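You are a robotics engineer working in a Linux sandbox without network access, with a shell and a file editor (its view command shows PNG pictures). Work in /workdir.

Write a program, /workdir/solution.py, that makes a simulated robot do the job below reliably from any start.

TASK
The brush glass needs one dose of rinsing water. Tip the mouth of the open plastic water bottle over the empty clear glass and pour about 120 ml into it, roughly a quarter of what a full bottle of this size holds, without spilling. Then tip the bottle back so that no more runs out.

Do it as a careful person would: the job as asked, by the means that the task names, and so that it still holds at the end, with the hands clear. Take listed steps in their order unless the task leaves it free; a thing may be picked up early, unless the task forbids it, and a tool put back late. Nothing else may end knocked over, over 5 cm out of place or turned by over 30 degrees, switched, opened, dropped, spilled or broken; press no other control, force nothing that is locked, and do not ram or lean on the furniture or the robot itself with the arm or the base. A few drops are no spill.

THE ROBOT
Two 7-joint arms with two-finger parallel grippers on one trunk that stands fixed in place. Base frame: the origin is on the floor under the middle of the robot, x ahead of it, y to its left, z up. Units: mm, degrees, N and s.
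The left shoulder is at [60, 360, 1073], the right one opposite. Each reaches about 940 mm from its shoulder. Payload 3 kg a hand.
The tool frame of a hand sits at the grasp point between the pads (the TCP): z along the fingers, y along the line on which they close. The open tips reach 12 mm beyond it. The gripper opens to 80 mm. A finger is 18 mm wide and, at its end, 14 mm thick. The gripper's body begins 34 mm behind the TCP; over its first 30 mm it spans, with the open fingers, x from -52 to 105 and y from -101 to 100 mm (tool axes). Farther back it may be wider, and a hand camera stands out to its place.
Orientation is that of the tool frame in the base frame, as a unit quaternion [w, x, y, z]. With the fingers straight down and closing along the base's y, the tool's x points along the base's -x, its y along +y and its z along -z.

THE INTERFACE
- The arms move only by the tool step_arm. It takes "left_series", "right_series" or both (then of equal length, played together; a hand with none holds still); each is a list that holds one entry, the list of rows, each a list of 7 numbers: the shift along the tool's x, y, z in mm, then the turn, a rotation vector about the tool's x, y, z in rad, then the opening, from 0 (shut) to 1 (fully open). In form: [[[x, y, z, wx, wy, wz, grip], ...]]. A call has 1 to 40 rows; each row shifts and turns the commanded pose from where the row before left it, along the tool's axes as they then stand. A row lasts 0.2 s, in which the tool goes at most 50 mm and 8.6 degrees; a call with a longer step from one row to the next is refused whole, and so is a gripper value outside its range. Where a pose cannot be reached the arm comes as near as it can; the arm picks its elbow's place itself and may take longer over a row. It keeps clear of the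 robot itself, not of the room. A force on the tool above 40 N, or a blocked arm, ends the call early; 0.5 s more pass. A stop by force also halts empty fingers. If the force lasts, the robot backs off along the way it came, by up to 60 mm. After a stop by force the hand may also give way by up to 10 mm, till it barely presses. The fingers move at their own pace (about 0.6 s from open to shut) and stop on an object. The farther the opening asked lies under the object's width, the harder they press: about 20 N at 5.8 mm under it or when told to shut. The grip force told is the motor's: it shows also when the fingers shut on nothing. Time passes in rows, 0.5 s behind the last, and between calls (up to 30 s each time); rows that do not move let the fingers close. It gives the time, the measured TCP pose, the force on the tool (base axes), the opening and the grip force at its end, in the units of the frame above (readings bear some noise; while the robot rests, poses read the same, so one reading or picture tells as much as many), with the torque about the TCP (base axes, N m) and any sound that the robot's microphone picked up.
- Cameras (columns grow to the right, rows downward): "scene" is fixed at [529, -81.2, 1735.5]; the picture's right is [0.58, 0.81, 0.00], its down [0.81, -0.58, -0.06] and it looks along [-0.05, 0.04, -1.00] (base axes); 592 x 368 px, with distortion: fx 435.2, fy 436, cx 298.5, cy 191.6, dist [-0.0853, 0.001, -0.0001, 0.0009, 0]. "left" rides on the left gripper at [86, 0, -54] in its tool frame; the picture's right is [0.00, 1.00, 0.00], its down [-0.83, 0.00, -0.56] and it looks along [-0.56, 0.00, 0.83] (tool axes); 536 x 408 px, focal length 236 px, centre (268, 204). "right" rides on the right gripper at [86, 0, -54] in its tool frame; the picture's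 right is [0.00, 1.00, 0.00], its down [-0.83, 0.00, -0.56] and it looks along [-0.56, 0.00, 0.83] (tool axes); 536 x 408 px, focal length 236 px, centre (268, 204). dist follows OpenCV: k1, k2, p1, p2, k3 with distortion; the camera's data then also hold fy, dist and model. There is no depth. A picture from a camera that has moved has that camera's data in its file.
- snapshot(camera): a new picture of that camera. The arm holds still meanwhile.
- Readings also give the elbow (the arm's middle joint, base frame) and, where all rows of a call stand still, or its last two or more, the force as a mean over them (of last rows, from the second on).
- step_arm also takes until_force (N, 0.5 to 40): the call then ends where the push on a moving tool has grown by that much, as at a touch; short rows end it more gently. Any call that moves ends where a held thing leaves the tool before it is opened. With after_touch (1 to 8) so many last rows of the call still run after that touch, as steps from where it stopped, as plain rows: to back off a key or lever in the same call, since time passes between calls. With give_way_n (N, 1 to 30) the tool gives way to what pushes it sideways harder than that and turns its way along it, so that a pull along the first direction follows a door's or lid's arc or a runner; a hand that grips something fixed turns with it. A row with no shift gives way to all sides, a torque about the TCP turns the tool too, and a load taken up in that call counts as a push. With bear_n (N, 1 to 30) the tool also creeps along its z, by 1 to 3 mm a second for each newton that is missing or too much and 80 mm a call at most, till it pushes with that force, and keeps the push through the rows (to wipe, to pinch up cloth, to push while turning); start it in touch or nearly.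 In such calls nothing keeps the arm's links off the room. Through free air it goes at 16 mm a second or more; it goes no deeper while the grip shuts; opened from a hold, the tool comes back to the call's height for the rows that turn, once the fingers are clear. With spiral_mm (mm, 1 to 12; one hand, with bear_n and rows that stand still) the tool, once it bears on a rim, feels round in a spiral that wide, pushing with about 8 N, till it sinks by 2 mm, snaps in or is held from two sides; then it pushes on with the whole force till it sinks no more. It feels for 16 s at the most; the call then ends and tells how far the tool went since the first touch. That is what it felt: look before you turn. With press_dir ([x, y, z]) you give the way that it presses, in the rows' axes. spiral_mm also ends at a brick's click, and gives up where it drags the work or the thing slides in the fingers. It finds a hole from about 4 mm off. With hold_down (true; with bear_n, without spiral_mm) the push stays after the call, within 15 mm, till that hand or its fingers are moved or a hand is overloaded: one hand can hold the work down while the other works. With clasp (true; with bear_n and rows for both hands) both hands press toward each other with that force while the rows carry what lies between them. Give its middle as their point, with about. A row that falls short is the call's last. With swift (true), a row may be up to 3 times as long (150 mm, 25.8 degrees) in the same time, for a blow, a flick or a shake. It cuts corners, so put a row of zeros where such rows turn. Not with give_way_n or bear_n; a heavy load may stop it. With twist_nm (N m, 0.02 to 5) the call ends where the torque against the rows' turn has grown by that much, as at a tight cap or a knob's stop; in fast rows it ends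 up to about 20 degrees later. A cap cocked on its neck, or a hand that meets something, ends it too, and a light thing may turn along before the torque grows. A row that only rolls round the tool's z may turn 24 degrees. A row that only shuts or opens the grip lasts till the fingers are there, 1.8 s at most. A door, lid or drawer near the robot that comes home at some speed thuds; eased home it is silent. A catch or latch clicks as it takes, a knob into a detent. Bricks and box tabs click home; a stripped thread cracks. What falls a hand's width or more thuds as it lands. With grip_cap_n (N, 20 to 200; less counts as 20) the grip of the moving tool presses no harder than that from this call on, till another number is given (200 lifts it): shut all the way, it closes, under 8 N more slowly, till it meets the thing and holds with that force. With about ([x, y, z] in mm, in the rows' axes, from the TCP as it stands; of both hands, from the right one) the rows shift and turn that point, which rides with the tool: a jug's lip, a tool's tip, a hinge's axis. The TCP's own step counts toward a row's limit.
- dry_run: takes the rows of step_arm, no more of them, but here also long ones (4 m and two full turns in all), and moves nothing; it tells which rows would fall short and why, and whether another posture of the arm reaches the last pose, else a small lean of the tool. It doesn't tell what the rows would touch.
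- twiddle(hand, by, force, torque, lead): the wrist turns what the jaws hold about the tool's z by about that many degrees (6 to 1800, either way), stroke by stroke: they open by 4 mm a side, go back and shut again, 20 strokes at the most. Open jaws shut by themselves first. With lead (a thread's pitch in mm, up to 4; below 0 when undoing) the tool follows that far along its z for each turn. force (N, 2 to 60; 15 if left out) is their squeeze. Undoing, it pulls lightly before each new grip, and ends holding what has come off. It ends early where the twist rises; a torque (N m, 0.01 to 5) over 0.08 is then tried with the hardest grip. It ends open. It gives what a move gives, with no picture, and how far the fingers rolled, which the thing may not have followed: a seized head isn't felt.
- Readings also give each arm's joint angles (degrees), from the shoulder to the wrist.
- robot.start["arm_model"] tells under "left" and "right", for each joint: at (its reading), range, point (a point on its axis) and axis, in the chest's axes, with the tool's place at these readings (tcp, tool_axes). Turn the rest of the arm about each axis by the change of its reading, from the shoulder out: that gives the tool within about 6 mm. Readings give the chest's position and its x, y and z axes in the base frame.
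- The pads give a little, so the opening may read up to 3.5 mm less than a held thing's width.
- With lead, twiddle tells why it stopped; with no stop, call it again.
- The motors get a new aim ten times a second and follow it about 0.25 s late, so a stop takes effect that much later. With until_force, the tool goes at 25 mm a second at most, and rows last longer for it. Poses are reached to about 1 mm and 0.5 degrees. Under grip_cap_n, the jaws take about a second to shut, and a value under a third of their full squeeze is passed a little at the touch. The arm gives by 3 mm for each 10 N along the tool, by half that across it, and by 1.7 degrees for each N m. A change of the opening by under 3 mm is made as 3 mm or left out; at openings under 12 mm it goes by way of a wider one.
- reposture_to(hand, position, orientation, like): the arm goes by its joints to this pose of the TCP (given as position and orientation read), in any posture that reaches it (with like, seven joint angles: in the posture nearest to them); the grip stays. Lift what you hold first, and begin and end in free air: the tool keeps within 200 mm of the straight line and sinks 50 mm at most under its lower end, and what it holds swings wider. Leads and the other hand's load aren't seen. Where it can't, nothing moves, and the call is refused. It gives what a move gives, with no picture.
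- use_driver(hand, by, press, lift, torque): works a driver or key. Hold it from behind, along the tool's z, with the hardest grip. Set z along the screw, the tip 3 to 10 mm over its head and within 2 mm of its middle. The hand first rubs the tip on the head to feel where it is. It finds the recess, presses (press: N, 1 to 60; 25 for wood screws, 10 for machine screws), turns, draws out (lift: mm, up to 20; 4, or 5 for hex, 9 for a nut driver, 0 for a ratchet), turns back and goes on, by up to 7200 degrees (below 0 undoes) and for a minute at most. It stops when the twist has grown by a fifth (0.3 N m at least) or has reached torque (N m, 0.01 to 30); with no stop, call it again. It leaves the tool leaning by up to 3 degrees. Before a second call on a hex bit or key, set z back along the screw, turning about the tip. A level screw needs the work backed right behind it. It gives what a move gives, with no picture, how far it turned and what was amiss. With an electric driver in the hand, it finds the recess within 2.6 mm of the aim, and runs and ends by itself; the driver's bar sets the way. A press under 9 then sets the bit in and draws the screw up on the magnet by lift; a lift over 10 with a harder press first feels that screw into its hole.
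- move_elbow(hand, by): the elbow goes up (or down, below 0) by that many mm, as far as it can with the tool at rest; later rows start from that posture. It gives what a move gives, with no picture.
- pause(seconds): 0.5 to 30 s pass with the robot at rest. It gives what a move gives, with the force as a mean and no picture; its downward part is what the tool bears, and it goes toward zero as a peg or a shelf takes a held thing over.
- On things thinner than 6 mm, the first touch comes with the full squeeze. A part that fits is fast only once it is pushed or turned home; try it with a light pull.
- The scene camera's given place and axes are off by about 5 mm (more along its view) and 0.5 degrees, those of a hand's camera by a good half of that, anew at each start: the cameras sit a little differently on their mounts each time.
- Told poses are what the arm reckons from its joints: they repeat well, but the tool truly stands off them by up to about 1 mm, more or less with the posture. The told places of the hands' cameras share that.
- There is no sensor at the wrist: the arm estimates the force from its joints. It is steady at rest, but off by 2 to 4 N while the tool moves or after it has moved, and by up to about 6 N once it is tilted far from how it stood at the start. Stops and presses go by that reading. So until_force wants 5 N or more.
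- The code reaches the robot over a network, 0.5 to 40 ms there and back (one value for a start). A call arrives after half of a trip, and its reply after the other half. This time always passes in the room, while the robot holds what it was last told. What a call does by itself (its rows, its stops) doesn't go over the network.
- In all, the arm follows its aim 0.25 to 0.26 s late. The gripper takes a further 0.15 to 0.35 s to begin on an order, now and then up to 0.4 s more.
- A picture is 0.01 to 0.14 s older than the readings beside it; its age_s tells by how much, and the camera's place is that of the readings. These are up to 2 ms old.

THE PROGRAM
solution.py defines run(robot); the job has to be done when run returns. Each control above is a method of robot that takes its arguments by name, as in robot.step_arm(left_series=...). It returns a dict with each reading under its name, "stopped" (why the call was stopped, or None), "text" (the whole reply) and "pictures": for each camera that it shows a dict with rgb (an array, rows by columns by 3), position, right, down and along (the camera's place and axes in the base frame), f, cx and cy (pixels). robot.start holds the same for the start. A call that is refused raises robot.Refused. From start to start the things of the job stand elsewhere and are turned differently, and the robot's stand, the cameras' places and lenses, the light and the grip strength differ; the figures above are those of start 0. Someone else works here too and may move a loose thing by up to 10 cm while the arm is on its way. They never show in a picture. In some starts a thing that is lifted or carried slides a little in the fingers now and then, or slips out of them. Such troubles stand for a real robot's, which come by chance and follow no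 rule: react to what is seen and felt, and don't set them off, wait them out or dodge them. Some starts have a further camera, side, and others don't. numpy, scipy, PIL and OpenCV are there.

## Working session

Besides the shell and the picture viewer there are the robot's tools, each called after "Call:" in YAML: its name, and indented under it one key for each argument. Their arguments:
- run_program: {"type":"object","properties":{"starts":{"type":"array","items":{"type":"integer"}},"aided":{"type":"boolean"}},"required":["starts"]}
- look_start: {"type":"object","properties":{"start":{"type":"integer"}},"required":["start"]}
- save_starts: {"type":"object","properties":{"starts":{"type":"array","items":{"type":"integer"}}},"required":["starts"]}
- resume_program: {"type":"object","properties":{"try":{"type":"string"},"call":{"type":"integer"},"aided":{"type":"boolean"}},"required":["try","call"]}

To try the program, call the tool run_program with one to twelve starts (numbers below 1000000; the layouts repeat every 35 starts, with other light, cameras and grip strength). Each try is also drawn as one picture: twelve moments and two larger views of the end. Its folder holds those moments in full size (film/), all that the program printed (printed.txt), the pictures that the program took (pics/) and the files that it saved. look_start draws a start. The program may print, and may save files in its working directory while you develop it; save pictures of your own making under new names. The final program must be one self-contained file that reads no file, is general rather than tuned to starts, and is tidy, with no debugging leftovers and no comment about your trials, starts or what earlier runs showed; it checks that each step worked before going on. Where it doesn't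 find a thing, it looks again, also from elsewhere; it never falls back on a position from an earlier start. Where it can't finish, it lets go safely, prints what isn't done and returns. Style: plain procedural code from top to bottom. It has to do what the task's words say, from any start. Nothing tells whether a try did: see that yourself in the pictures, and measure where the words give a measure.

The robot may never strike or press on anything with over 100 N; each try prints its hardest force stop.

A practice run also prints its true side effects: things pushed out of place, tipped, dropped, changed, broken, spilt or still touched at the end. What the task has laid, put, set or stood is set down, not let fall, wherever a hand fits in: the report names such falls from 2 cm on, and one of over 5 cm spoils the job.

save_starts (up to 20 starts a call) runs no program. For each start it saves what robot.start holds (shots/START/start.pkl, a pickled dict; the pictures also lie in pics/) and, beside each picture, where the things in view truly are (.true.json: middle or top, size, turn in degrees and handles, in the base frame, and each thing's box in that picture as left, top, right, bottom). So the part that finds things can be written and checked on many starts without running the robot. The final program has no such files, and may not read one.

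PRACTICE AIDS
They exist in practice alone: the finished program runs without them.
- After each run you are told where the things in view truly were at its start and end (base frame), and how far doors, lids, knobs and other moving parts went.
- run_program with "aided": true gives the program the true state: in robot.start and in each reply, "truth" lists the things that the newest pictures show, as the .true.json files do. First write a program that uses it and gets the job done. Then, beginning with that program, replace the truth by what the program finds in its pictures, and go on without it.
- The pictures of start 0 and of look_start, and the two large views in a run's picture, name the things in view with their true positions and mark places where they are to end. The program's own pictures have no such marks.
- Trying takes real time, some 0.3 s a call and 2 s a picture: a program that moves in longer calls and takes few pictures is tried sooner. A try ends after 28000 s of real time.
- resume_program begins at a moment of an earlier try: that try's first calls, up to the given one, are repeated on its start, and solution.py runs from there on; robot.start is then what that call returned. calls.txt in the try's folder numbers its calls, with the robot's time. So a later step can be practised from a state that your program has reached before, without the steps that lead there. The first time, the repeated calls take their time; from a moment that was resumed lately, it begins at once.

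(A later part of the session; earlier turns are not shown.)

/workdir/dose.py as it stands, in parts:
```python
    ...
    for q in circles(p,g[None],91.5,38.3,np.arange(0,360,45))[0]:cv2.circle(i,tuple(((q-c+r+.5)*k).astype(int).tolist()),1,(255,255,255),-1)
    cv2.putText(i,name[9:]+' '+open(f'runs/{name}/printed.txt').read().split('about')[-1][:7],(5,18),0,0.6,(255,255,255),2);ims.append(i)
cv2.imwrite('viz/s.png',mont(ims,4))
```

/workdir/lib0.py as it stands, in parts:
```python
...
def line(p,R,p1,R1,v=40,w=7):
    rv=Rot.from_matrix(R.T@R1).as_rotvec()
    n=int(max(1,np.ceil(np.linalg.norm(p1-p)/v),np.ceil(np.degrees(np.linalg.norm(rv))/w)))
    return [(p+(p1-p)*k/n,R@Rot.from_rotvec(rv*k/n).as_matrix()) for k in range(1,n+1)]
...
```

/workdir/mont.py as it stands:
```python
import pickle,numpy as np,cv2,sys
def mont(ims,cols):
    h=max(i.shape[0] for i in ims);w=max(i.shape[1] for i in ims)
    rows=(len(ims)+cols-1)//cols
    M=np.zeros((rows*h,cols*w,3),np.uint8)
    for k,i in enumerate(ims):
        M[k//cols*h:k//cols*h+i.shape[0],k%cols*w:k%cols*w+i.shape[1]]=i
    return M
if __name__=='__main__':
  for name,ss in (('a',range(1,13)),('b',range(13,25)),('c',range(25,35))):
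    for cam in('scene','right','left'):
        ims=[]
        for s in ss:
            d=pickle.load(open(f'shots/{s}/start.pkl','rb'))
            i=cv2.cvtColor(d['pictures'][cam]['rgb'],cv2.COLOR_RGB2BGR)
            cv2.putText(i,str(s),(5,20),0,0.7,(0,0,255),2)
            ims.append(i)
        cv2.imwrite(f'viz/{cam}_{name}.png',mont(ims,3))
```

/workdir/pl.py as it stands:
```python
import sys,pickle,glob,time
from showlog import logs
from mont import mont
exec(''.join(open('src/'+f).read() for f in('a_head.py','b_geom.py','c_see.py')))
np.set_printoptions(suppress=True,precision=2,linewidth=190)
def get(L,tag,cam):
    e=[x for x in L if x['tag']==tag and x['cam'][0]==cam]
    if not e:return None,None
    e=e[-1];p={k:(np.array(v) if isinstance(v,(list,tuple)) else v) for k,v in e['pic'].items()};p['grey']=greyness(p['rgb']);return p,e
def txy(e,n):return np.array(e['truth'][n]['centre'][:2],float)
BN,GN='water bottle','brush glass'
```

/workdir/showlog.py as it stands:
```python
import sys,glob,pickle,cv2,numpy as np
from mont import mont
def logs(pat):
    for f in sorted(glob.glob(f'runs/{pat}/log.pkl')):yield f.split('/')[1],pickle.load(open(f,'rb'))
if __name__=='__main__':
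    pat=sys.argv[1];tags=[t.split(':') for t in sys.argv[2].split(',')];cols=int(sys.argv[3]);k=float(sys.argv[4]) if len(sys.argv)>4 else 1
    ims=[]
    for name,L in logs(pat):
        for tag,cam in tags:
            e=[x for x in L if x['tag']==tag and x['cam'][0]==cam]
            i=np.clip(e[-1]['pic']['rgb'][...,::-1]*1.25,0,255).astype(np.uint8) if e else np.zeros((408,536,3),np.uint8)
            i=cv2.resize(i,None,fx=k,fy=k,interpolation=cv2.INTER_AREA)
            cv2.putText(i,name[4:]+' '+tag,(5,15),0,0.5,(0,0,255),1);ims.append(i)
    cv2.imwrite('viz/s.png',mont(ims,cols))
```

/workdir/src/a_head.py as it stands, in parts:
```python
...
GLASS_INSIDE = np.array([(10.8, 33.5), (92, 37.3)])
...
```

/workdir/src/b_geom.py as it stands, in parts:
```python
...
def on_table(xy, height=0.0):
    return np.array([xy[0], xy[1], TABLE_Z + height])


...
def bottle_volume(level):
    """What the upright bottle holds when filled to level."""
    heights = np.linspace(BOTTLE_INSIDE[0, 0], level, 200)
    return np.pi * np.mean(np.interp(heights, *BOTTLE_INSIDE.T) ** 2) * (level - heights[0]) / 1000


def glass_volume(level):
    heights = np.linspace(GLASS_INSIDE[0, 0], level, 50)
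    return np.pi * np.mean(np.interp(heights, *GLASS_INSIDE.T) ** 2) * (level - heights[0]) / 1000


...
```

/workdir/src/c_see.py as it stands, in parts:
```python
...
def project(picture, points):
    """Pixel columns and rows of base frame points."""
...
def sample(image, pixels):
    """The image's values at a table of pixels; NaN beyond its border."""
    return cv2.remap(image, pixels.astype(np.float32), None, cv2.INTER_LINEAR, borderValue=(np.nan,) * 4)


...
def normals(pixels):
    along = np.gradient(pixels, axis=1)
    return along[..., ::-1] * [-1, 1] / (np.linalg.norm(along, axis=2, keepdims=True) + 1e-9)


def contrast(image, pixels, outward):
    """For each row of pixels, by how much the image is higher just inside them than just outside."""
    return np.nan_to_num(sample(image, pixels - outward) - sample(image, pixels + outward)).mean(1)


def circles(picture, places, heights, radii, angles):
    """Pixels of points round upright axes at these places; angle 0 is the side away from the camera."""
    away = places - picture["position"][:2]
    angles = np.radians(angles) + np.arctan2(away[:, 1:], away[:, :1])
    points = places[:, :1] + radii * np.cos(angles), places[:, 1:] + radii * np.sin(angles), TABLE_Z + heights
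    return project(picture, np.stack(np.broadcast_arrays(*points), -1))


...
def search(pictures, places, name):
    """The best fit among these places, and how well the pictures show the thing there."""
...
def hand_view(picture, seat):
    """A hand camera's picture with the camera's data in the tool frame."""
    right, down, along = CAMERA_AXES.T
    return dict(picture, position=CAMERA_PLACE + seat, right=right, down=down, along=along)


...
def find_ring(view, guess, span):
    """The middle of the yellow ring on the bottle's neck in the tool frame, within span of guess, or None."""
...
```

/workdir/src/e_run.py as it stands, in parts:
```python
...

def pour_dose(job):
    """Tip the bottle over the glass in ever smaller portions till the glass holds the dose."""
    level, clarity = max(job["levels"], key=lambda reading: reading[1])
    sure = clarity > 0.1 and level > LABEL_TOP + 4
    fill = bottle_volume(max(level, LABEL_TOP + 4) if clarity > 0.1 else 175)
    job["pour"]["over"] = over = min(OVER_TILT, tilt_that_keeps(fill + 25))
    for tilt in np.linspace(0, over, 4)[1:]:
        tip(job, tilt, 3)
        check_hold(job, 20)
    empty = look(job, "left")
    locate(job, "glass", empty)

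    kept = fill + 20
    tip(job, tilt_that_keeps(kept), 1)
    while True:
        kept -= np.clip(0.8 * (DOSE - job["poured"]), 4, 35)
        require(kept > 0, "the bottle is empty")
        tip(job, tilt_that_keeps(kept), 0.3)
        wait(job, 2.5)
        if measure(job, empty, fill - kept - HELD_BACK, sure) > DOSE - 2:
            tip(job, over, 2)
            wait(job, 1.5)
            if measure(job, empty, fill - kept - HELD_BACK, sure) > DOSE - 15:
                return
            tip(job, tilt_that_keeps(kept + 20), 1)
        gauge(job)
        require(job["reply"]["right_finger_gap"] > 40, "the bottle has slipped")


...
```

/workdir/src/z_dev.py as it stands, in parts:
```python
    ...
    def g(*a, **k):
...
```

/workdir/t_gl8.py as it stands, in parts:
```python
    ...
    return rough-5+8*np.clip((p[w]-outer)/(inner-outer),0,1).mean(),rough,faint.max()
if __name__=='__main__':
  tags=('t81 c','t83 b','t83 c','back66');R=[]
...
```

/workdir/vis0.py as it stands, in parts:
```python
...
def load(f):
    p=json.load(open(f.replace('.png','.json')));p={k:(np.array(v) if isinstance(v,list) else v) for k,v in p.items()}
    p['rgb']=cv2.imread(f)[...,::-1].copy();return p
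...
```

View /workdir/viz/s.png

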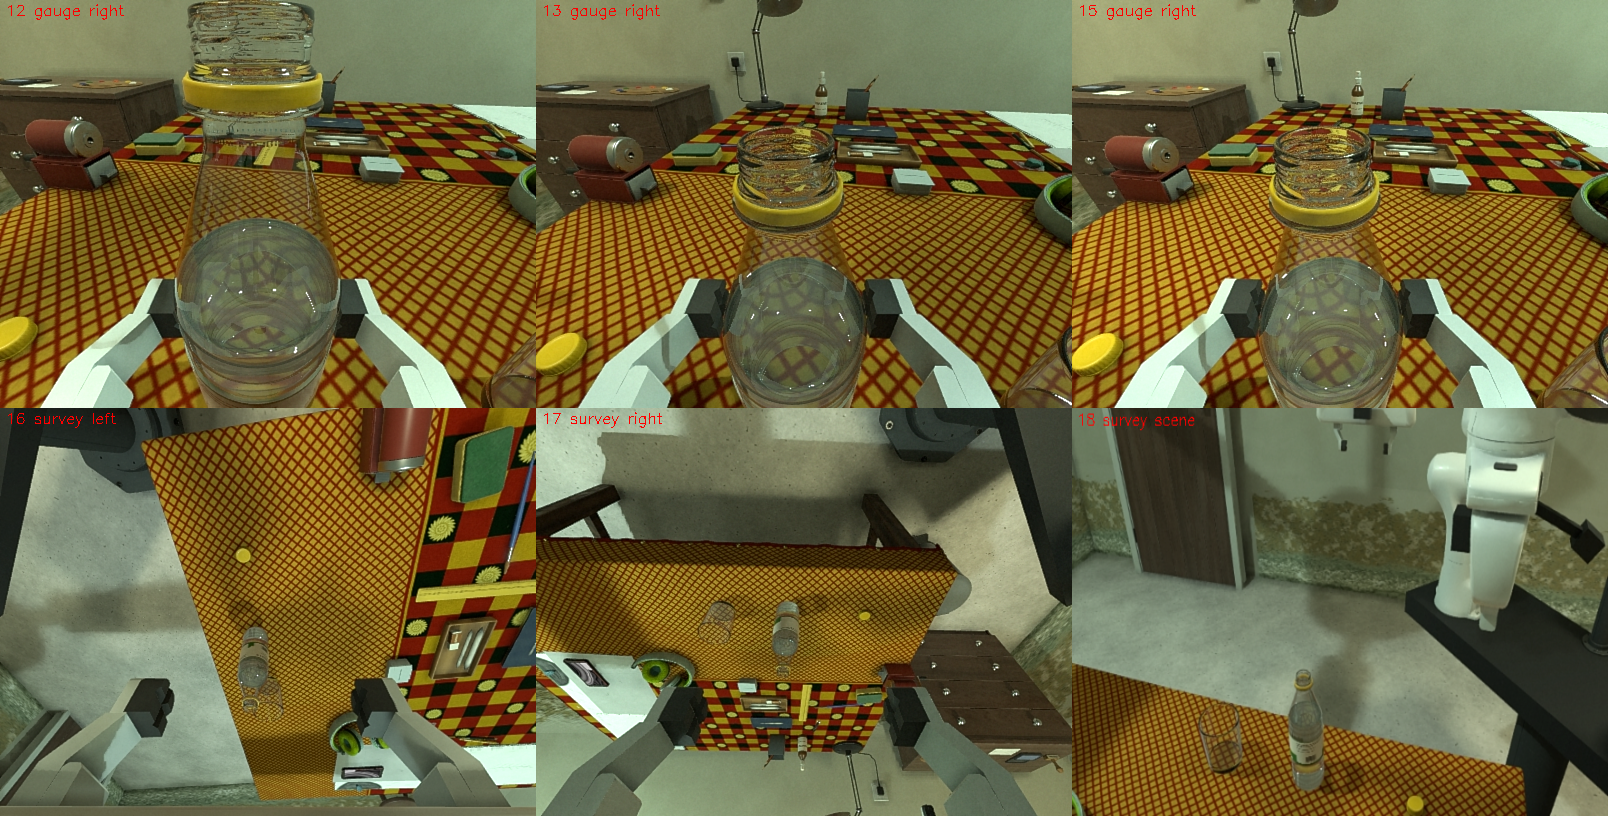

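```bash
cd /workdir && cat > t_disc.py <<'E'
import glob,re,numpy as np
R=[]
for d in sorted(glob.glob('runs/'+'0*/log.txt')):
    L=open(d).read().splitlines()
    ms=[(float(m[1]),int(m[2])) for m in(re.search(r'measure (\S+) expected (\S+)',l) for l in L) if m]
    if len(ms)<4:continue
    rings=[];r=None
    for l in L:
        m=re.search(r'find_ring \[(.*)\]',l)
        if m:r=np.array(m[1].split(),float)
        m=re.search(r'gauge True slide (\S+) gap (\S+) tilt (\S+)',l)
        if m:rings.append((*r,float(m[3]),float(m[2])))
    rings=np.array(rings);up=rings[rings[:,3]<1][0];ti=rings[rings[:,3]>70].mean(0)
    lv=np.median([float(m[1]) for m in(re.search(r'bottle_level \(np.float64\((\S+)\),',l) for l in L) if m])
    f=[float(m[1]) for m in(re.search(r'set_fingers None 0.0 None gap \S+ force (\S+)',l) for l in L) if m][-1]
    disc=np.mean([b-a for a,b in ms[2:]]);R.append((disc,up[1],ti[1],ti[1]-up[1],lv,f))
    print(d[5:-8],'disc %.0f'%disc,'y up %.1f tilt %.1f'%(up[1],ti[1]),'z %.1f'%ti[2],'level',lv,'force',f)
print(np.corrcoef(np.array(R).T)[0].round(2))
E
python3 t_disc.py
```

```text
008_start1001 disc 7 y up 0.6 tilt 0.0 z 6.9 level 140.0 force 33.3
008_start1006 disc 27 y up -0.3 tilt -0.6 z 3.4 level 140.75 force 28.3
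009_start2100 disc 4 y up 0.3 tilt 0.1 z 6.5 level 139.75 force 21.5
009_start2101 disc 7 y up 0.0 tilt -0.0 z 9.3 level 139.75 force 37.5
009_start2102 disc -4 y up 0.3 tilt 0.3 z 6.6 level 140.0 force 34.0
009_start2103 disc 0 y up 0.5 tilt 0.4 z 6.3 level 139.75 force 30.0
009_start2104 disc -1 y up 1.3 tilt 1.0 z 4.3 level 140.25 force 24.2
009_start2105 disc 4 y up -0.7 tilt -0.7 z 3.9 level 140.375 force 36.0
009_start2106 disc 3 y up 0.1 tilt -0.1 z 7.2 level 140.75 force 24.7
009_start2107 disc 2 y up -0.2 tilt -0.1 z 4.7 level 139.625 force 38.8
009_start2108 disc -1 y up 0.6 tilt 0.4 z 5.3 level 140.0 force 29.5
009_start2109 disc 5 y up 0.5 tilt 0.0 z 5.0 level 140.0 force 29.3
009_start2110 disc -8 y up 0.7 tilt 0.4 z 5.7 level 140.25 force 28.9
009_start2111 disc 10 y up 0.0 tilt 0.3 z 5.6 level 139.75 force 20.0
010_start2112 disc 6 y up -0.5 tilt -0.7 z 6.7 level 140.0 force 27.0
010_start2113 disc 7 y up -0.2 tilt -0.2 z 6.1 level 139.5 force 37.6
010_start2114 disc 3 y up 0.6 tilt 0.8 z 5.3 level 138.875 force 44.2
010_start2115 disc 27 y up -0.2 tilt -0.1 z 7.2 level 140.0 force 32.9
010_start2116 disc 8 y up 0.6 tilt 0.5 z 3.8 level 141.0 force 23.9
010_start2117 disc 10 y up 0.4 tilt 0.4 z 2.8 level 140.0 force 30.4
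010_start2118 disc 11 y up 0.6 tilt -0.5 z 4.1 level 138.875 force 42.1
010_start2119 disc 10 y up -0.4 tilt -0.4 z 5.2 level 139.5 force 30.0
010_start2120 disc -6 y up 0.2 tilt 0.3 z 4.6 level 138.75 force 36.4
010_start2122 disc -2 y up 0.9 tilt 0.2 z 7.5 level 139.5 force 38.9
010_start2123 disc 11 y up -0.6 tilt -0.5 z 6.1 level 140.5 force 22.3
010_start2124 disc 3 y up 0.5 tilt 0.6 z 4.9 level 140.25 force 21.2
[ 1.   -0.46 -0.48  0.02  0.23 -0.09]
```

```bash
cd /workdir && cat t_gl6.py; grep 'measure\|glass_level' runs/010_start2115/log.txt runs/008_start1006/log.txt | cut -d: -f2 | cut -c1-90; grep -h 'search.*glass' runs/010_start2115/log.txt | tail -9 | cut -c1-90;  grep -h 'search.*glass' runs/008_start1006/log.txt | tail -10 | cut -c1-90
```

```text
from t_gl5 import *
V=[]
for name,P,B,G in DATA:
    ref=P['t66','l'];row=[]
    for w in((1,1),(0,1),(1,0)):
        Q=grid(G,10,.4).reshape(-1,2);G2=Q[np.argmax(ridge(ref,Q,w)+0.1*match(ref,Q,GLA,2))]
        row+=[glass_volume(glass_level(P[t,'l'],ref,G2,0.2)[0]) for t in('t83 c','back66')]
    V.append(row)
V=np.array(V);print(V.mean(0),V.std(0));print([n[9:] for n,*_ in DATA]);print(V[:,1].round(),V[:,3].round(),V[:,5].round(),sep='\n')
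# level left in the bottle, from the inner ellipse under the label's top
ims=[];acc=[]
for name,L in logs('00[567]*'):
    if '257' in name:continue
    d=seat2([load(f'runs/{name}/pics/000_right.png'),get(L,'survey','r')[0]])[0]
    p,e=get(L,'back0','r');v=toolcam(p);v['position']=CAMERA_PLACE+d;tcp,rot=e['pose']['right'];b=e['truth'][BN]
    f,s=ring(v,rot.T@(np.array(b['centre'])-tcp)+[95,0,0],(3,3,3),15.4)
    hs=np.arange(145,85,-0.2);a=np.radians(np.linspace(150,30,130));r=31.4
    X=f+np.stack([np.broadcast_to(hs[:,None]-201,(len(hs),130)),np.broadcast_to(r*np.cos(a),(len(hs),130)),np.broadcast_to(r*np.sin(a),(len(hs),130))],-1)
    im=np.nan_to_num(sample(p['rgb'].astype(np.float32),project(v,X)));im=np.clip(im/im.mean()*110,0,255)[...,::-1].astype(np.uint8).copy()
    for h in range(90,145,5):y=int((145-h)*5);cv2.line(im,(0,y),(8,y),(255,255,0));h%10 or cv2.putText(im,str(h),(10,y+4),0,.35,(255,255,0))
    cv2.putText(im,name[9:],(50,12),0,.45,(255,255,255));ims.append(im)
cv2.imwrite('viz/s.png',mont(ims,13))
  57.7 #43 glass_level None 
  57.7 #43 measure 1 expected -2 tilt 77.16
  63.1 #45 glass_level 17.55 
  63.1 #45 measure 24.023269517287204 expected 33 tilt 79.30
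  68.0 #47 glass_level 22.8 
  68.0 #47 measure 43.021057884599614 expected 68 tilt 81.02
  73.0 #49 glass_level 32.3 
  73.0 #49 measure 78.10121628790912 expected 103 tilt 82.60
  77.8 #51 glass_level 39.05 
  77.8 #51 measure 103.58251516411384 expected 137 tilt 84.06
  81.9 #53 glass_level 45.05 
  81.9 #53 measure 126.62422290611144 expected 150 tilt 84.62
  86.6 #54 glass_level 43.3 
  86.6 #54 measure 119.86545679633784 expected 150 tilt 66.00
  45.1 #29 glass_level None 
  45.1 #29 measure 1 expected -2 tilt 76.97
  50.5 #31 glass_level 18.05 
  50.5 #31 measure 25.82074232503377 expected 33 tilt 79.15
  55.6 #33 glass_level 26.05 
  55.6 #33 measure 54.91982775795588 expected 68 tilt 80.89
  60.6 #35 glass_level 32.05 
  60.6 #35 measure 77.16637141072336 expected 103 tilt 82.48
  65.5 #37 glass_level 39.3 
  65.5 #37 measure 104.53520330208056 expected 137 tilt 83.97
  69.8 #39 glass_level 40.8 
  69.8 #39 measure 114.63874022975688 expected 150 tilt 84.50
  73.8 #41 glass_level 44.55 
  73.8 #41 measure 124.68992311080623 expected 154 tilt 84.68
  78.6 #42 glass_level 44.8 
  78.6 #42 measure 125.65675041486256 expected 154 tilt 66.00
  42.7 #38 search (array([ 891.8, -423.2]), np.float32(0.47141308)) glass
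  49.5 #42 search (array([ 891.8, -418.7]), np.float32(0.46784434)) glass
  57.7 #43 search (array([ 891.8, -418.7]), np.float32(0.4619406)) glass
  63.1 #45 search (array([ 891.8, -421.2]), np.float32(0.29965302)) glass
  68.0 #47 search (array([ 897.8, -419.7]), np.float32(0.26442468)) glass
  73.0 #49 search (array([ 904.3, -433.7]), np.float32(0.2733005)) glass
  77.8 #51 search (array([ 892.3, -418.2]), np.float32(0.26518565)) glass
  81.9 #53 search (array([ 892.3, -418.2]), np.float32(0.23672397)) glass
  86.6 #54 search (array([ 892.3, -418.7]), np.float32(0.2825235)) glass
  30.0 #24 search (array([582.7, -91. ]), np.float32(0.83774364)) glass
  36.7 #28 search (array([582.7, -91.5]), np.float32(0.81152236)) glass
  45.1 #29 search (array([583.2, -91.5]), np.float32(0.80432206)) glass
  50.5 #31 search (array([582.7, -92.5]), np.float32(0.5028351)) glass
  55.6 #33 search (array([582.7, -90. ]), np.float32(0.36967373)) glass
  60.6 #35 search (array([582.7, -89.5]), np.float32(0.36428815)) glass
  65.5 #37 search (array([583.2, -91. ]), np.float32(0.46309298)) glass
  69.8 #39 search (array([582.7, -89.5]), np.float32(0.41888064)) glass
  73.8 #41 search (array([582.7, -90. ]), np.float32(0.42978814)) glass
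  78.6 #42 search (array([582.7, -90. ]), np.float32(0.42821905)) glass
```

```bash
cd /workdir && cat > t_left.py <<'E'
from pl import *
ims=[]
for name,L in logs(sys.argv[1]):
    M=[i for i,e in enumerate(L) if e['tag'].endswith('measure')]
    if not M:continue
    tl=[np.degrees(np.arccos(L[i]['pose']['right'][1][2,0])) for i in M]
    want=[float(l.split()[-1]) for l in open(f'runs/{name}/log.txt') if ' measure ' in l and 'RAISES' not in l]
    print(name,np.array(tl)-want)
    e=[x for x in L[M[-1]:] if x['cam']=='right' and x['pose']['right'][1][2,0]>0.99 and x['tag'].endswith('gauge')][-1]
    v=hand_view(e['pic'],e['seat']['right']);f=find_ring(v,np.array([71,0,4.]),(18,3,3))
    if f is None:continue
    hs=np.arange(145,85,-0.2);a=np.radians(np.linspace(150,30,130));r=31.4
    X=f+np.stack([np.broadcast_to(hs[:,None]-201,(len(hs),130)),np.broadcast_to(r*np.cos(a),(len(hs),130)),np.broadcast_to(r*np.sin(a),(len(hs),130))],-1)
    im=np.nan_to_num(sample(v['rgb'].astype(np.float32),project(v,X)));im=np.clip(im/im.mean()*110,0,255)[...,::-1].astype(np.uint8).copy()
    for h in range(90,145,5):y=int((145-h)*5);cv2.line(im,(0,y),(8,y),(255,255,0));h%10 or cv2.putText(im,str(h),(10,y+4),0,.35,(255,255,0))
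    cv2.putText(im,name[9:]+' '+open(f'runs/{name}/printed.txt').read().split('about')[-1][:4],(40,12),0,.45,(255,255,255));ims.append(im)
cv2.imwrite('viz/s.png',mont(ims,13))
E
python3 t_left.py '0[01][089]_*' | head -30
```

```text
008_start1001 [ 0.   -0.02 -0.02 -0.04 -0.35 -0.08  0.15]
008_start1006 [ 0.12  0.17  0.15 -0.05  0.03  0.02 -0.16  0.4 ]
009_start2100 [-0.01  0.24  0.02 -0.12 -0.26 -0.02]
009_start2101 [-0.15 -0.25 -0.16 -0.18  0.04 -0.13  0.04]
009_start2102 [-0.23  0.13 -0.    0.01 -0.   -0.01]
009_start2103 [ 0.05 -0.09  0.07  0.13 -0.17  0.1   0.2 ]
009_start2104 [-0.22 -0.06 -0.3   0.05 -0.09  0.23]
009_start2105 [-0.23 -0.03  0.18  0.16 -0.14  0.14  0.25]
009_start2106 [-0.02 -0.27  0.2  -0.02 -0.11  0.25]
009_start2107 [-0.27  0.02 -0.15  0.05 -0.01 -0.09]
009_start2108 [ 0.16 -0.23  0.13 -0.08 -0.05  0.11]
009_start2109 [ 0.02  0.22 -0.08  0.   -0.02 -0.19  0.11]
009_start2110 [ 0.2  -0.01  0.09  0.13 -0.15  0.17  0.16]
009_start2111 [ 0.09 -0.07  0.04 -0.04 -0.07  0.14  0.09]
010_start2112 [-0.39 -0.16  0.02 -0.3   0.01 -0.1   0.13]
010_start2113 [-0.23 -0.24 -0.31 -0.25 -0.21 -0.22  0.  ]
010_start2114 [-0.28 -0.15 -0.42 -0.23 -0.03 -0.25]
010_start2115 [ 0.16 -0.11  0.13  0.08 -0.01 -0.17  0.28]
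010_start2116 [-0.05 -0.33 -0.33 -0.19 -0.51 -0.11 -0.2 ]
010_start2117 [ 0.05  0.18 -0.12  0.    0.    0.09 -0.01]
010_start2118 [ 0.04  0.02 -0.02 -0.19 -0.1   0.03 -0.17]
010_start2119 [ 0.11 -0.15 -0.03 -0.05 -0.25 -0.12 -0.04]
010_start2120 [0.21 0.29 0.2  0.03 0.01 0.11 0.21]
010_start2122 [ 0.36 -0.03  0.06 -0.05  0.03  0.36  0.45]
010_start2123 [ 0.05 -0.09  0.09 -0.16  0.33  0.16  0.36]
010_start2124 [-0.05 -0.07 -0.06 -0.    0.09  0.18]
```

View /workdir/viz/s.png

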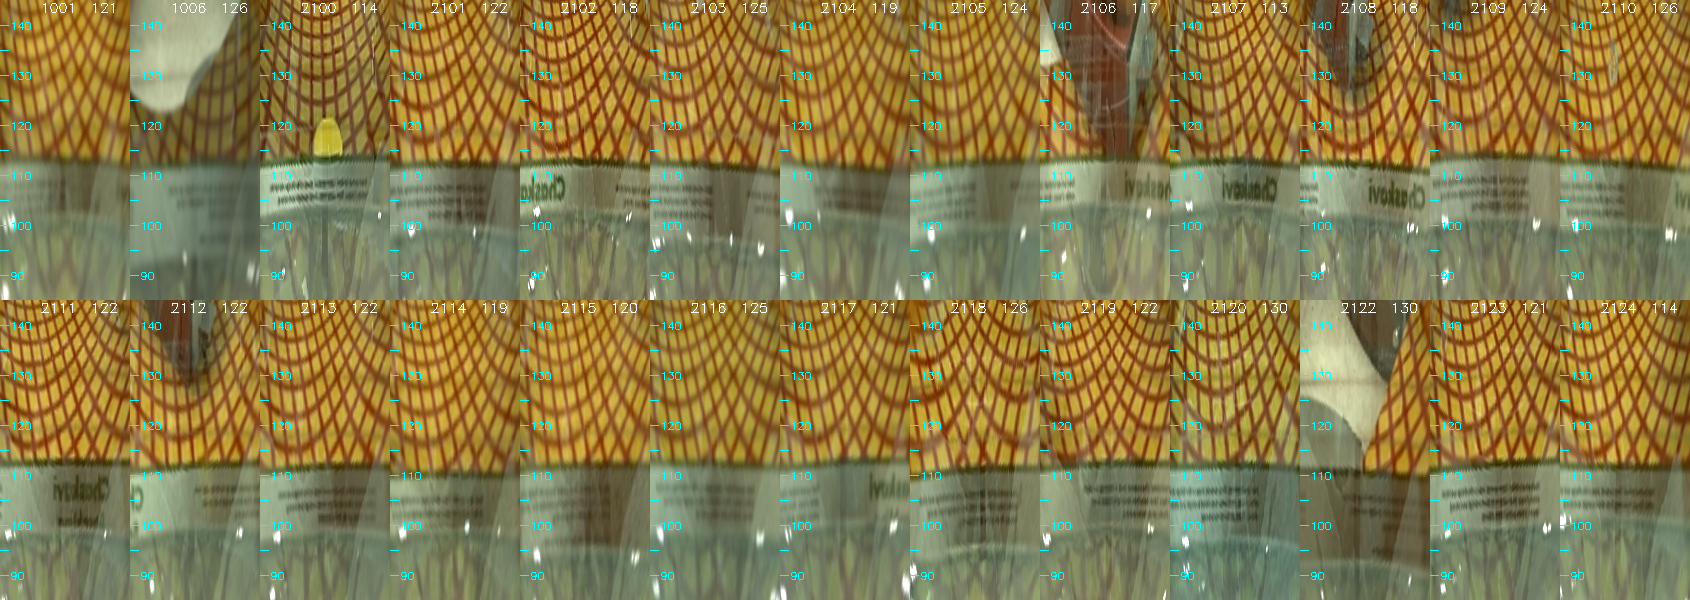

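```bash
cd /workdir && cat > t_pourv.py <<'E'
from pl import *
ims=[]
for pat in sys.argv[1:]:
    name,L=next(logs(pat));M=[e for e in L if e['tag'].endswith(('measure','pour_dose'))]
    for e in (M[0],M[3],M[-2],M[-1]):
        p=e['pic'];g=M[-1]['glass'];c=project(p,on_table(g,60)).astype(int);r=70
        i=cv2.resize(np.clip(p['rgb'][c[1]-r:c[1]+r,c[0]-r:c[0]+r,::-1]*1.4,0,255).astype(np.uint8),(420,420),interpolation=cv2.INTER_CUBIC)
        d=on_table(g,45)-p['position']
        cv2.putText(i,'%s d%.0f el%.0f'%(name[9:],np.linalg.norm(d),np.degrees(np.arcsin(-d[2]/np.linalg.norm(d)))),(5,18),0,0.6,(255,0,0),2);ims.append(i)
cv2.imwrite('viz/s.png',mont(ims,4))
E
python3 t_pourv.py 008_start1006 010_start2115 010_start2122
```

```text
(no output)
```

View /workdir/viz/s.png

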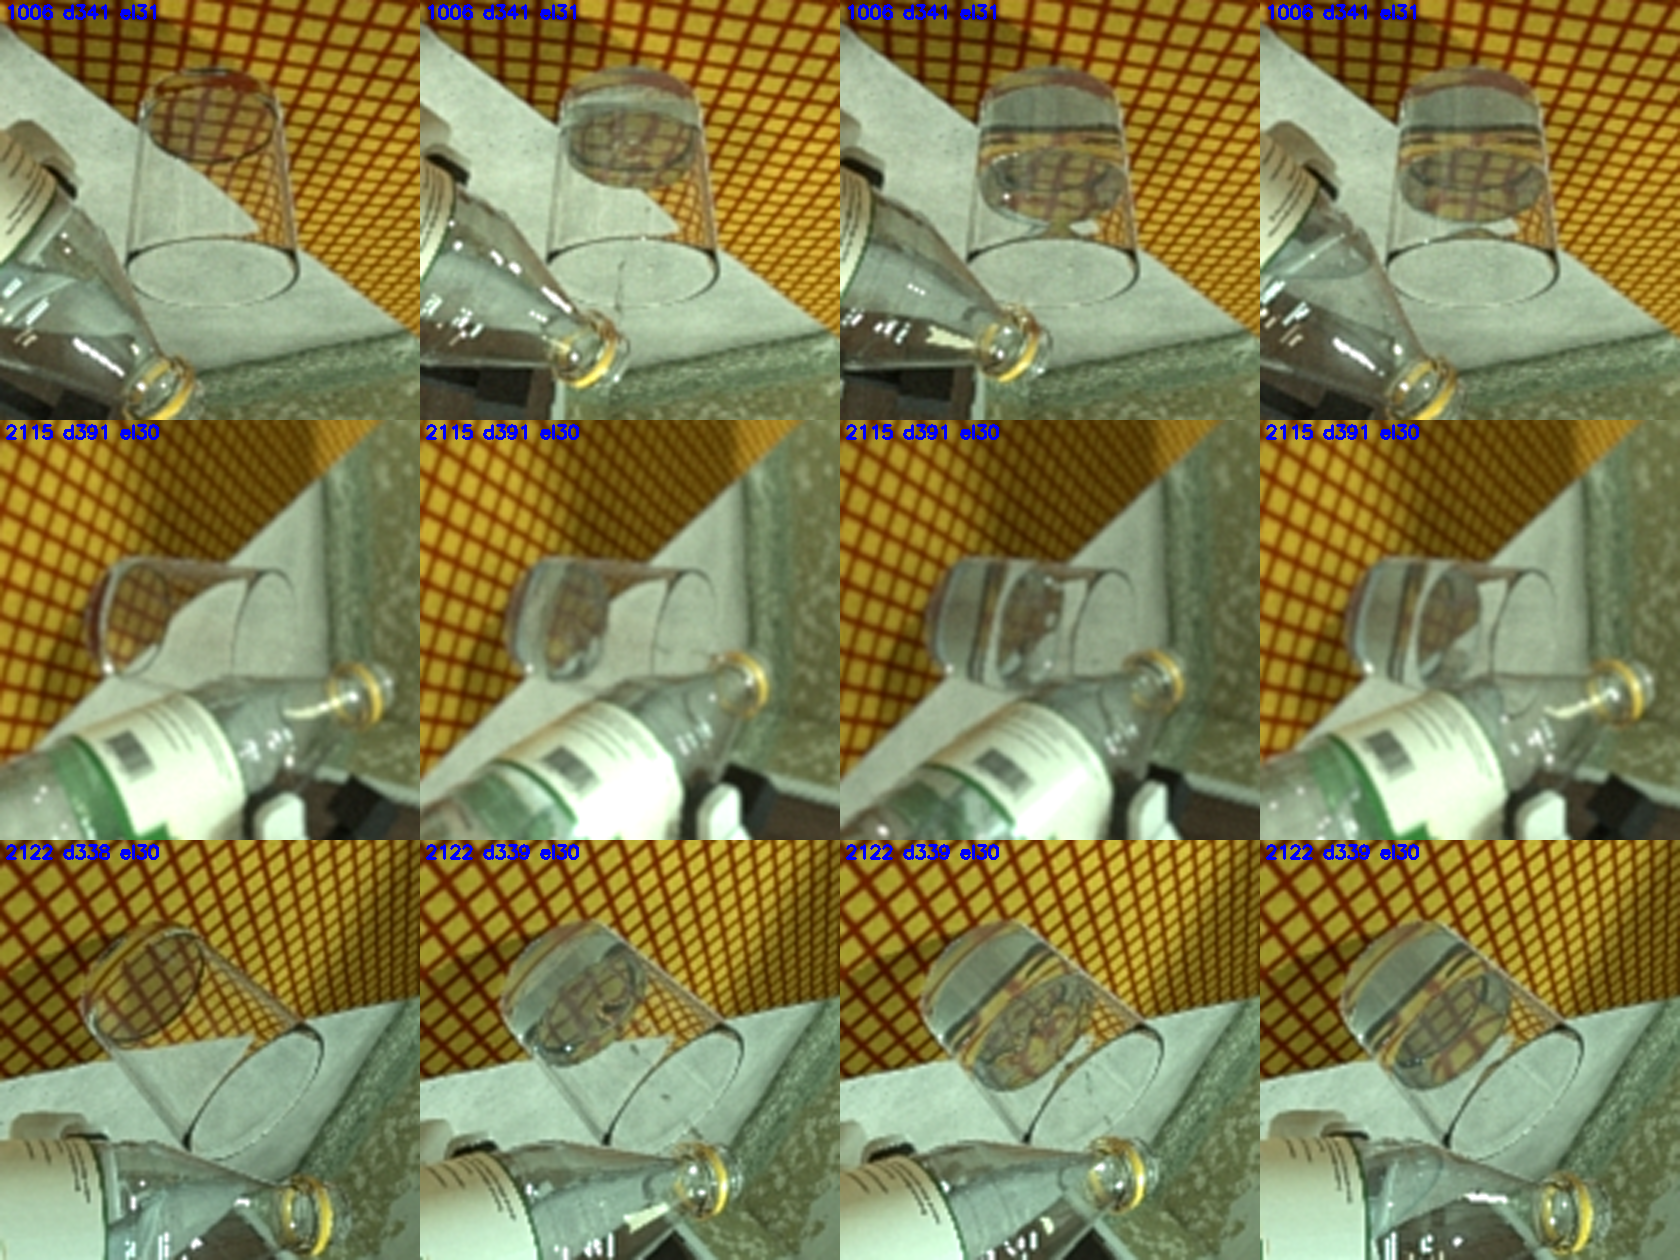

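```bash
cd /workdir && cat > left.py <<'E'
from pl import *
def remaining(L):
    """level left in the bottle, read against the label's top, from the upright in-hand pictures after the pour"""
    M=[i for i,e in enumerate(L) if e['tag'].endswith(('measure','t83'))]
    E=[x for x in L[M[-1]:] if x['cam']=='right' and x['pose']['right'][1][2,0]>0.99 and x['tag'].endswith('gauge')]
    hs=np.arange(125,80,-0.1);a=np.radians(np.linspace(130,50,130));r=31.4;acc=[]
    for e in E[1:] or E:
        v=hand_view(e['pic'],e['seat']['right']);f=find_ring(v,np.array([71,0,4.]),(18,3,3))
        if f is None:continue
        X=f+np.stack(np.broadcast_arrays(hs[:,None]-201,r*np.cos(a),r*np.sin(a)),-1)
        im=np.nan_to_num(sample(v['rgb'].astype(np.float32),project(v,X)));acc.append(im/im.mean()*110)
    if not acc:return None
    im=np.mean(acc,0);lg=np.log(im+5);sm=lambda x:cv2.GaussianBlur(x.astype(np.float32)[:,None],(0,0),4)[:,0]
    t=np.gradient(sm((lg[...,2]-lg[...,0]).mean(1)))
    top=hs[np.argmax(np.where(np.abs(hs-112.5)<4,t,-1))];lev=hs[np.argmax(np.where((hs<top-4)&(hs>86),t,-1))]
    return im,top,lev
if __name__=='__main__':
  ims=[];out={}
  for name,L in logs(sys.argv[1]):
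    if not any(e['tag'].endswith('measure') for e in L):continue
    r=remaining(L)
    if r is None:continue
    im,top,lev=r;im=cv2.resize(np.clip(im,0,255)[...,::-1].astype(np.uint8),(130,270))
    for h,c in((top,(0,255,255)),(lev,(0,0,255))):y=int((125-h)*6);cv2.line(im,(0,y),(25,y),c);cv2.line(im,(105,y),(130,y),c)
    v=bottle_volume(140)-bottle_volume(lev+112.3-top);out[name]=v
    cv2.putText(im,name[9:]+' '+open(f'runs/{name}/printed.txt').read().split('about')[-1][:4],(2,12),0,.45,(255,255,255));cv2.putText(im,'%.0f'%v,(50,262),0,.55,(255,255,255));ims.append(im)
    print(name[9:],'%.1f %.1f %.0f'%(top,lev,v),end=' | ')
  cv2.imwrite('viz/s.png',mont(ims,13));pickle.dump(out,open('viz/left.pkl','wb'))
E
python3 left.py '0[01][089]_*'
```

```text
1001 112.4 102.2 115 | 1006 112.8 93.2 144 | 2100 112.9 107.5 100 | 2101 112.0 100.6 119 | 2102 112.3 103.5 111 | 2103 111.6 97.4 128 | 2104 111.7 103.1 110 | 2105 112.1 100.4 120 | 2106 112.4 104.2 109 | 2107 112.5 105.1 107 | 2108 111.3 103.9 107 | 2109 113.2 100.8 122 | 2110 112.3 99.7 123 | 2111 112.1 99.9 121 | 2112 111.7 106.5 100 | 2113 111.3 103.4 108 | 2114 109.6 99.5 115 | 2115 111.8 95.7 134 | 2116 112.6 98.6 127 | 2117 113.5 102.0 119 | 2118 113.6 100.3 125 | 2119 112.0 106.8 100 | 2120 111.9 98.4 125 | 2122 111.0 92.7 140 | 2123 112.2 101.6 116 | 2124 112.7 103.5 112 | 
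```

View /workdir/viz/s.png

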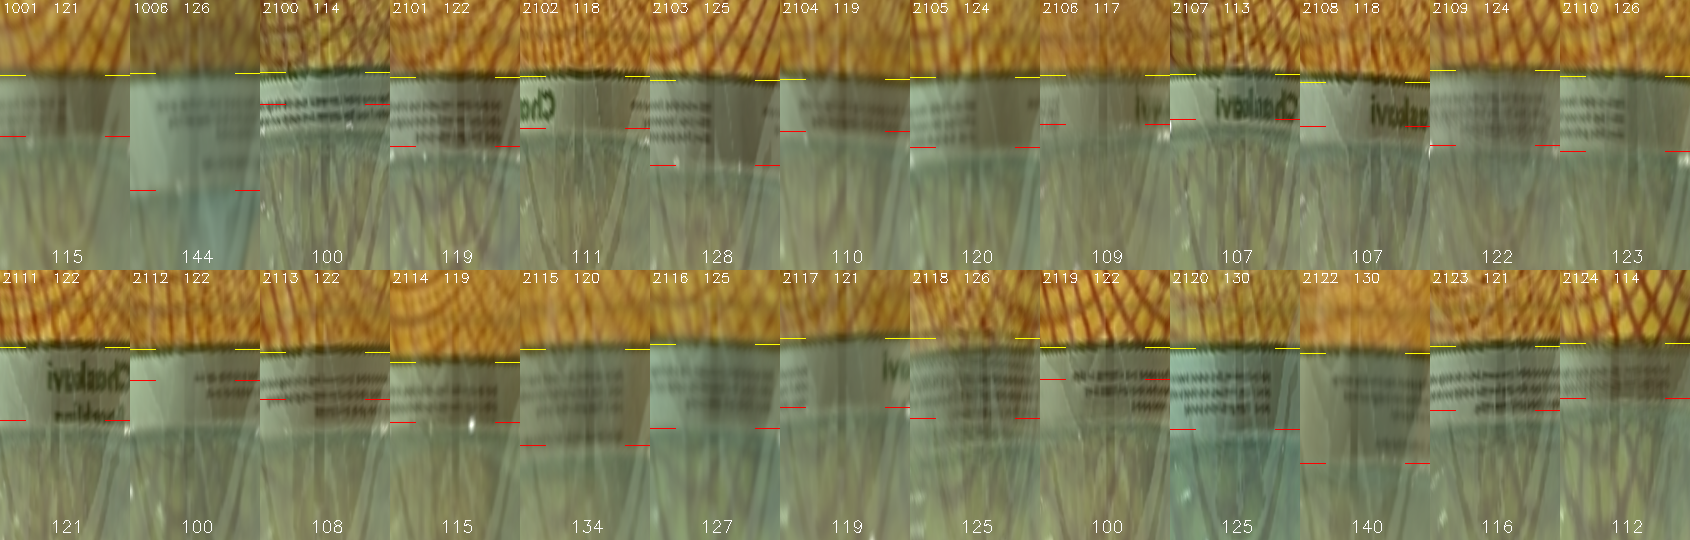

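```bash
cd /workdir && python3 - <<'E'
s=open('left.py').read()
s=s.replace("lev=hs[np.argmax(np.where((hs<top-4)&(hs>86),t,-1))]","u=cv2.GaussianBlur((im[...,1]+im[...,2]-2*im[...,0]).mean(1).astype(np.float32)[:,None],(0,0),7)[:,0];u=u-0.5*np.roll(u,35)-0.5*np.roll(u,-45);lev=hs[np.argmax(np.where((hs<top-6)&(hs>86),u,-99))]+1.6")
open('left.py','w').write(s)
E
python3 left.py '0[01][089]_*'; cat > t_gl9.py <<'E'
from pl import *
T=pickle.load(open('viz/left.pkl','rb'))
try:D=pickle.load(open('viz/gl9.pkl','rb'))
except:
    D=[(n,[e for e in L if e['tag'].endswith('pour_dose')][-1]['pic'],[e for e in L if e['tag'].endswith('measure')]) for n,L in logs('0[01][089]_*')];pickle.dump(D,open('viz/gl9.pkl','wb'))
def chg(p,e,sig,lum):
    a,b=(cv2.GaussianBlur(x['rgb'].astype(np.float32),(0,0),sig)+4 for x in(p,e))
    c=np.linalg.norm(a/a.sum(2,keepdims=True)-b/b.sum(2,keepdims=True),axis=2)
    d=np.log(a.sum(2)/b.sum(2));d-=np.median(d)
    return np.hypot(c,lum*d)
def est(p,e,g,sig,lum,cap,mode):
    c=chg(p,e,sig,lum);levels=np.arange(GLASS_INSIDE[0,0]+1,85,.25)[:,None]
    px=circles(p,g[None],levels,np.interp(levels,*GLASS_INSIDE.T),np.linspace(-62,62,40));o=normals(px)
    s=contrast(np.minimum(c/cap,1),px+mode*o,1.5*o);return glass_volume(levels[np.argmax(s),0]),s.max()
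if __name__=='__main__':
  print([n[9:] for n,*_ in D])
  for prm in((.8,0,.04,1),(.8,.2,.04,1),(.8,.3,.06,1),(.8,.5,.1,1),(.5,.3,.06,.7),(.5,.5,.1,.7),(.8,.5,.2,.5),(.8,1,.2,.5),(.8,1,.3,.5)):
    r=np.array([est(M[-1]['pic'],e,M[-1]['glass'],*prm) for n,e,M in D]);r2=np.array([est(M[-2]['pic'],e,M[-1]['glass'],*prm) for n,e,M in D]);r0=np.array([est(M[0]['pic'],e,M[-1]['glass'],*prm) for n,e,M in D])
    t=np.array([T[n] for n,*_ in D]);d=r[:,0]-t;d2=r2[:,0]-t
    print(prm,'rest %.1f %.1f flow %.1f %.1f minscore %.2f %.2f'%(d.mean(),d.std(),d2.mean(),d2.std(),r[:,1].min(),r2[:,1].min()),'dry max %.2f'%r0[r0[:,0]>15,1].max(initial=0),d.round().astype(int))
E
python3 t_gl9.py
```

```text
1001 112.4 101.4 118 | 1006 112.8 92.9 145 | 2100 112.9 102.8 115 | 2101 112.0 99.4 123 | 2102 112.3 102.4 114 | 2103 111.6 96.7 130 | 2104 111.7 101.9 114 | 2105 112.1 99.2 124 | 2106 112.4 102.7 114 | 2107 112.5 103.9 110 | 2108 111.3 101.1 115 | 2109 113.2 99.6 126 | 2110 112.3 99.7 123 | 2111 112.1 98.8 125 | 2112 111.7 99.0 123 | 2113 111.3 98.3 124 | 2114 109.6 98.5 118 | 2115 111.8 94.3 138 | 2116 112.6 98.5 127 | 2117 113.5 101.3 121 | 2118 113.6 109.1 98 | 2119 112.0 99.8 121 | 2120 111.9 97.6 128 | 2122 111.0 92.3 142 | 2123 112.2 100.0 121 | 2124 112.7 102.4 116 | ['1001', '1006', '2100', '2101', '2102', '2103', '2104', '2105', '2106', '2107', '2108', '2109', '2110', '2111', '2112', '2113', '2114', '2115', '2116', '2117', '2118', '2119', '2120', '2122', '2123', '2124']
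(0.8, 0, 0.04, 1) rest -0.6 8.3 flow 3.6 8.0 minscore 0.38 0.36 dry max 0.17 [  3 -20  -1  -1   4  -5   5   0   3   3   3  -2   3  -3  -1  -2   1 -18  -3  -1  28   0   2 -12  -1  -1]
(0.8, 0.2, 0.04, 1) rest 0.7 7.0 flow 4.5 7.0 minscore 0.57 0.37 dry max 0.16 [  3 -11   0  -1   4  -3   5   0   3   3   3  -2   3   0  -1  -1   1  -9  -2  -1  30   1   2  -9   0   0]
(0.8, 0.3, 0.06, 1) rest -1.6 6.9 flow 1.9 6.5 minscore 0.55 0.35 dry max 0.12 [  1 -12  -2  -3   1  -4   2  -2  -1  -1  -1  -5   1  -2  -4  -4  -2  -9  -4  -3  29  -2  -1  -9  -3  -3]
(0.8, 0.5, 0.1, 1) rest -4.8 6.8 flow -1.7 6.2 minscore 0.52 0.34 dry max 0.09 [ -4 -14  -6  -6  -5  -6  -1  -5  -5  -5  -4  -8  -3  -5  -8  -7  -6  -9  -6  -7  27  -4  -4 -10  -6  -7]
(0.5, 0.3, 0.06, 0.7) rest -0.3 7.0 flow 3.2 6.5 minscore 0.58 0.37 dry max 0.14 [  2 -15  -1  -3   2  -3   4   0   1   1   1  -3   2   0  -3  -2   0  -7  -2  -1  29  -1   1  -8  -1   0]
(0.5, 0.5, 0.1, 0.7) rest -2.6 6.9 flow 0.5 6.2 minscore 0.56 0.36 dry max 0.12 [ -1 -15  -4  -4  -2  -4   2  -2  -2  -3  -2  -6  -1  -1  -6  -4  -3  -7  -5  -4  28  -3  -2  -9  -3  -4]
(0.8, 0.5, 0.2, 0.5) rest -5.4 7.1 flow -1.9 6.7 minscore 0.42 0.31 dry max 0.05 [ -4 -15  -6  -7  -6  -7  -3  -5  -6  -7  -5  -9  -1  -3  -9  -9  -6  -9  -6 -10  27  -5  -5 -10  -6  -8]
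(0.8, 1, 0.2, 0.5) rest -3.4 6.9 flow -1.0 6.8 minscore 0.46 0.32 dry max 0.11 [ -2 -11  -3  -5  -6  -5  -1  -3  -4  -5  -5  -9  -1   0  -8  -5  -4  -4  -6  -4  29  -3  -4  -8  -5  -5]
(0.8, 1, 0.3, 0.5) rest -3.8 7.0 flow -1.7 6.8 minscore 0.32 0.28 dry max 0.07 [ -2 -13  -4  -6  -6  -7  -2  -3  -4  -6  -1  -9   1   0  -8  -5  -5  -7  -6  -4  28  -4  -4  -8  -5  -8]
```

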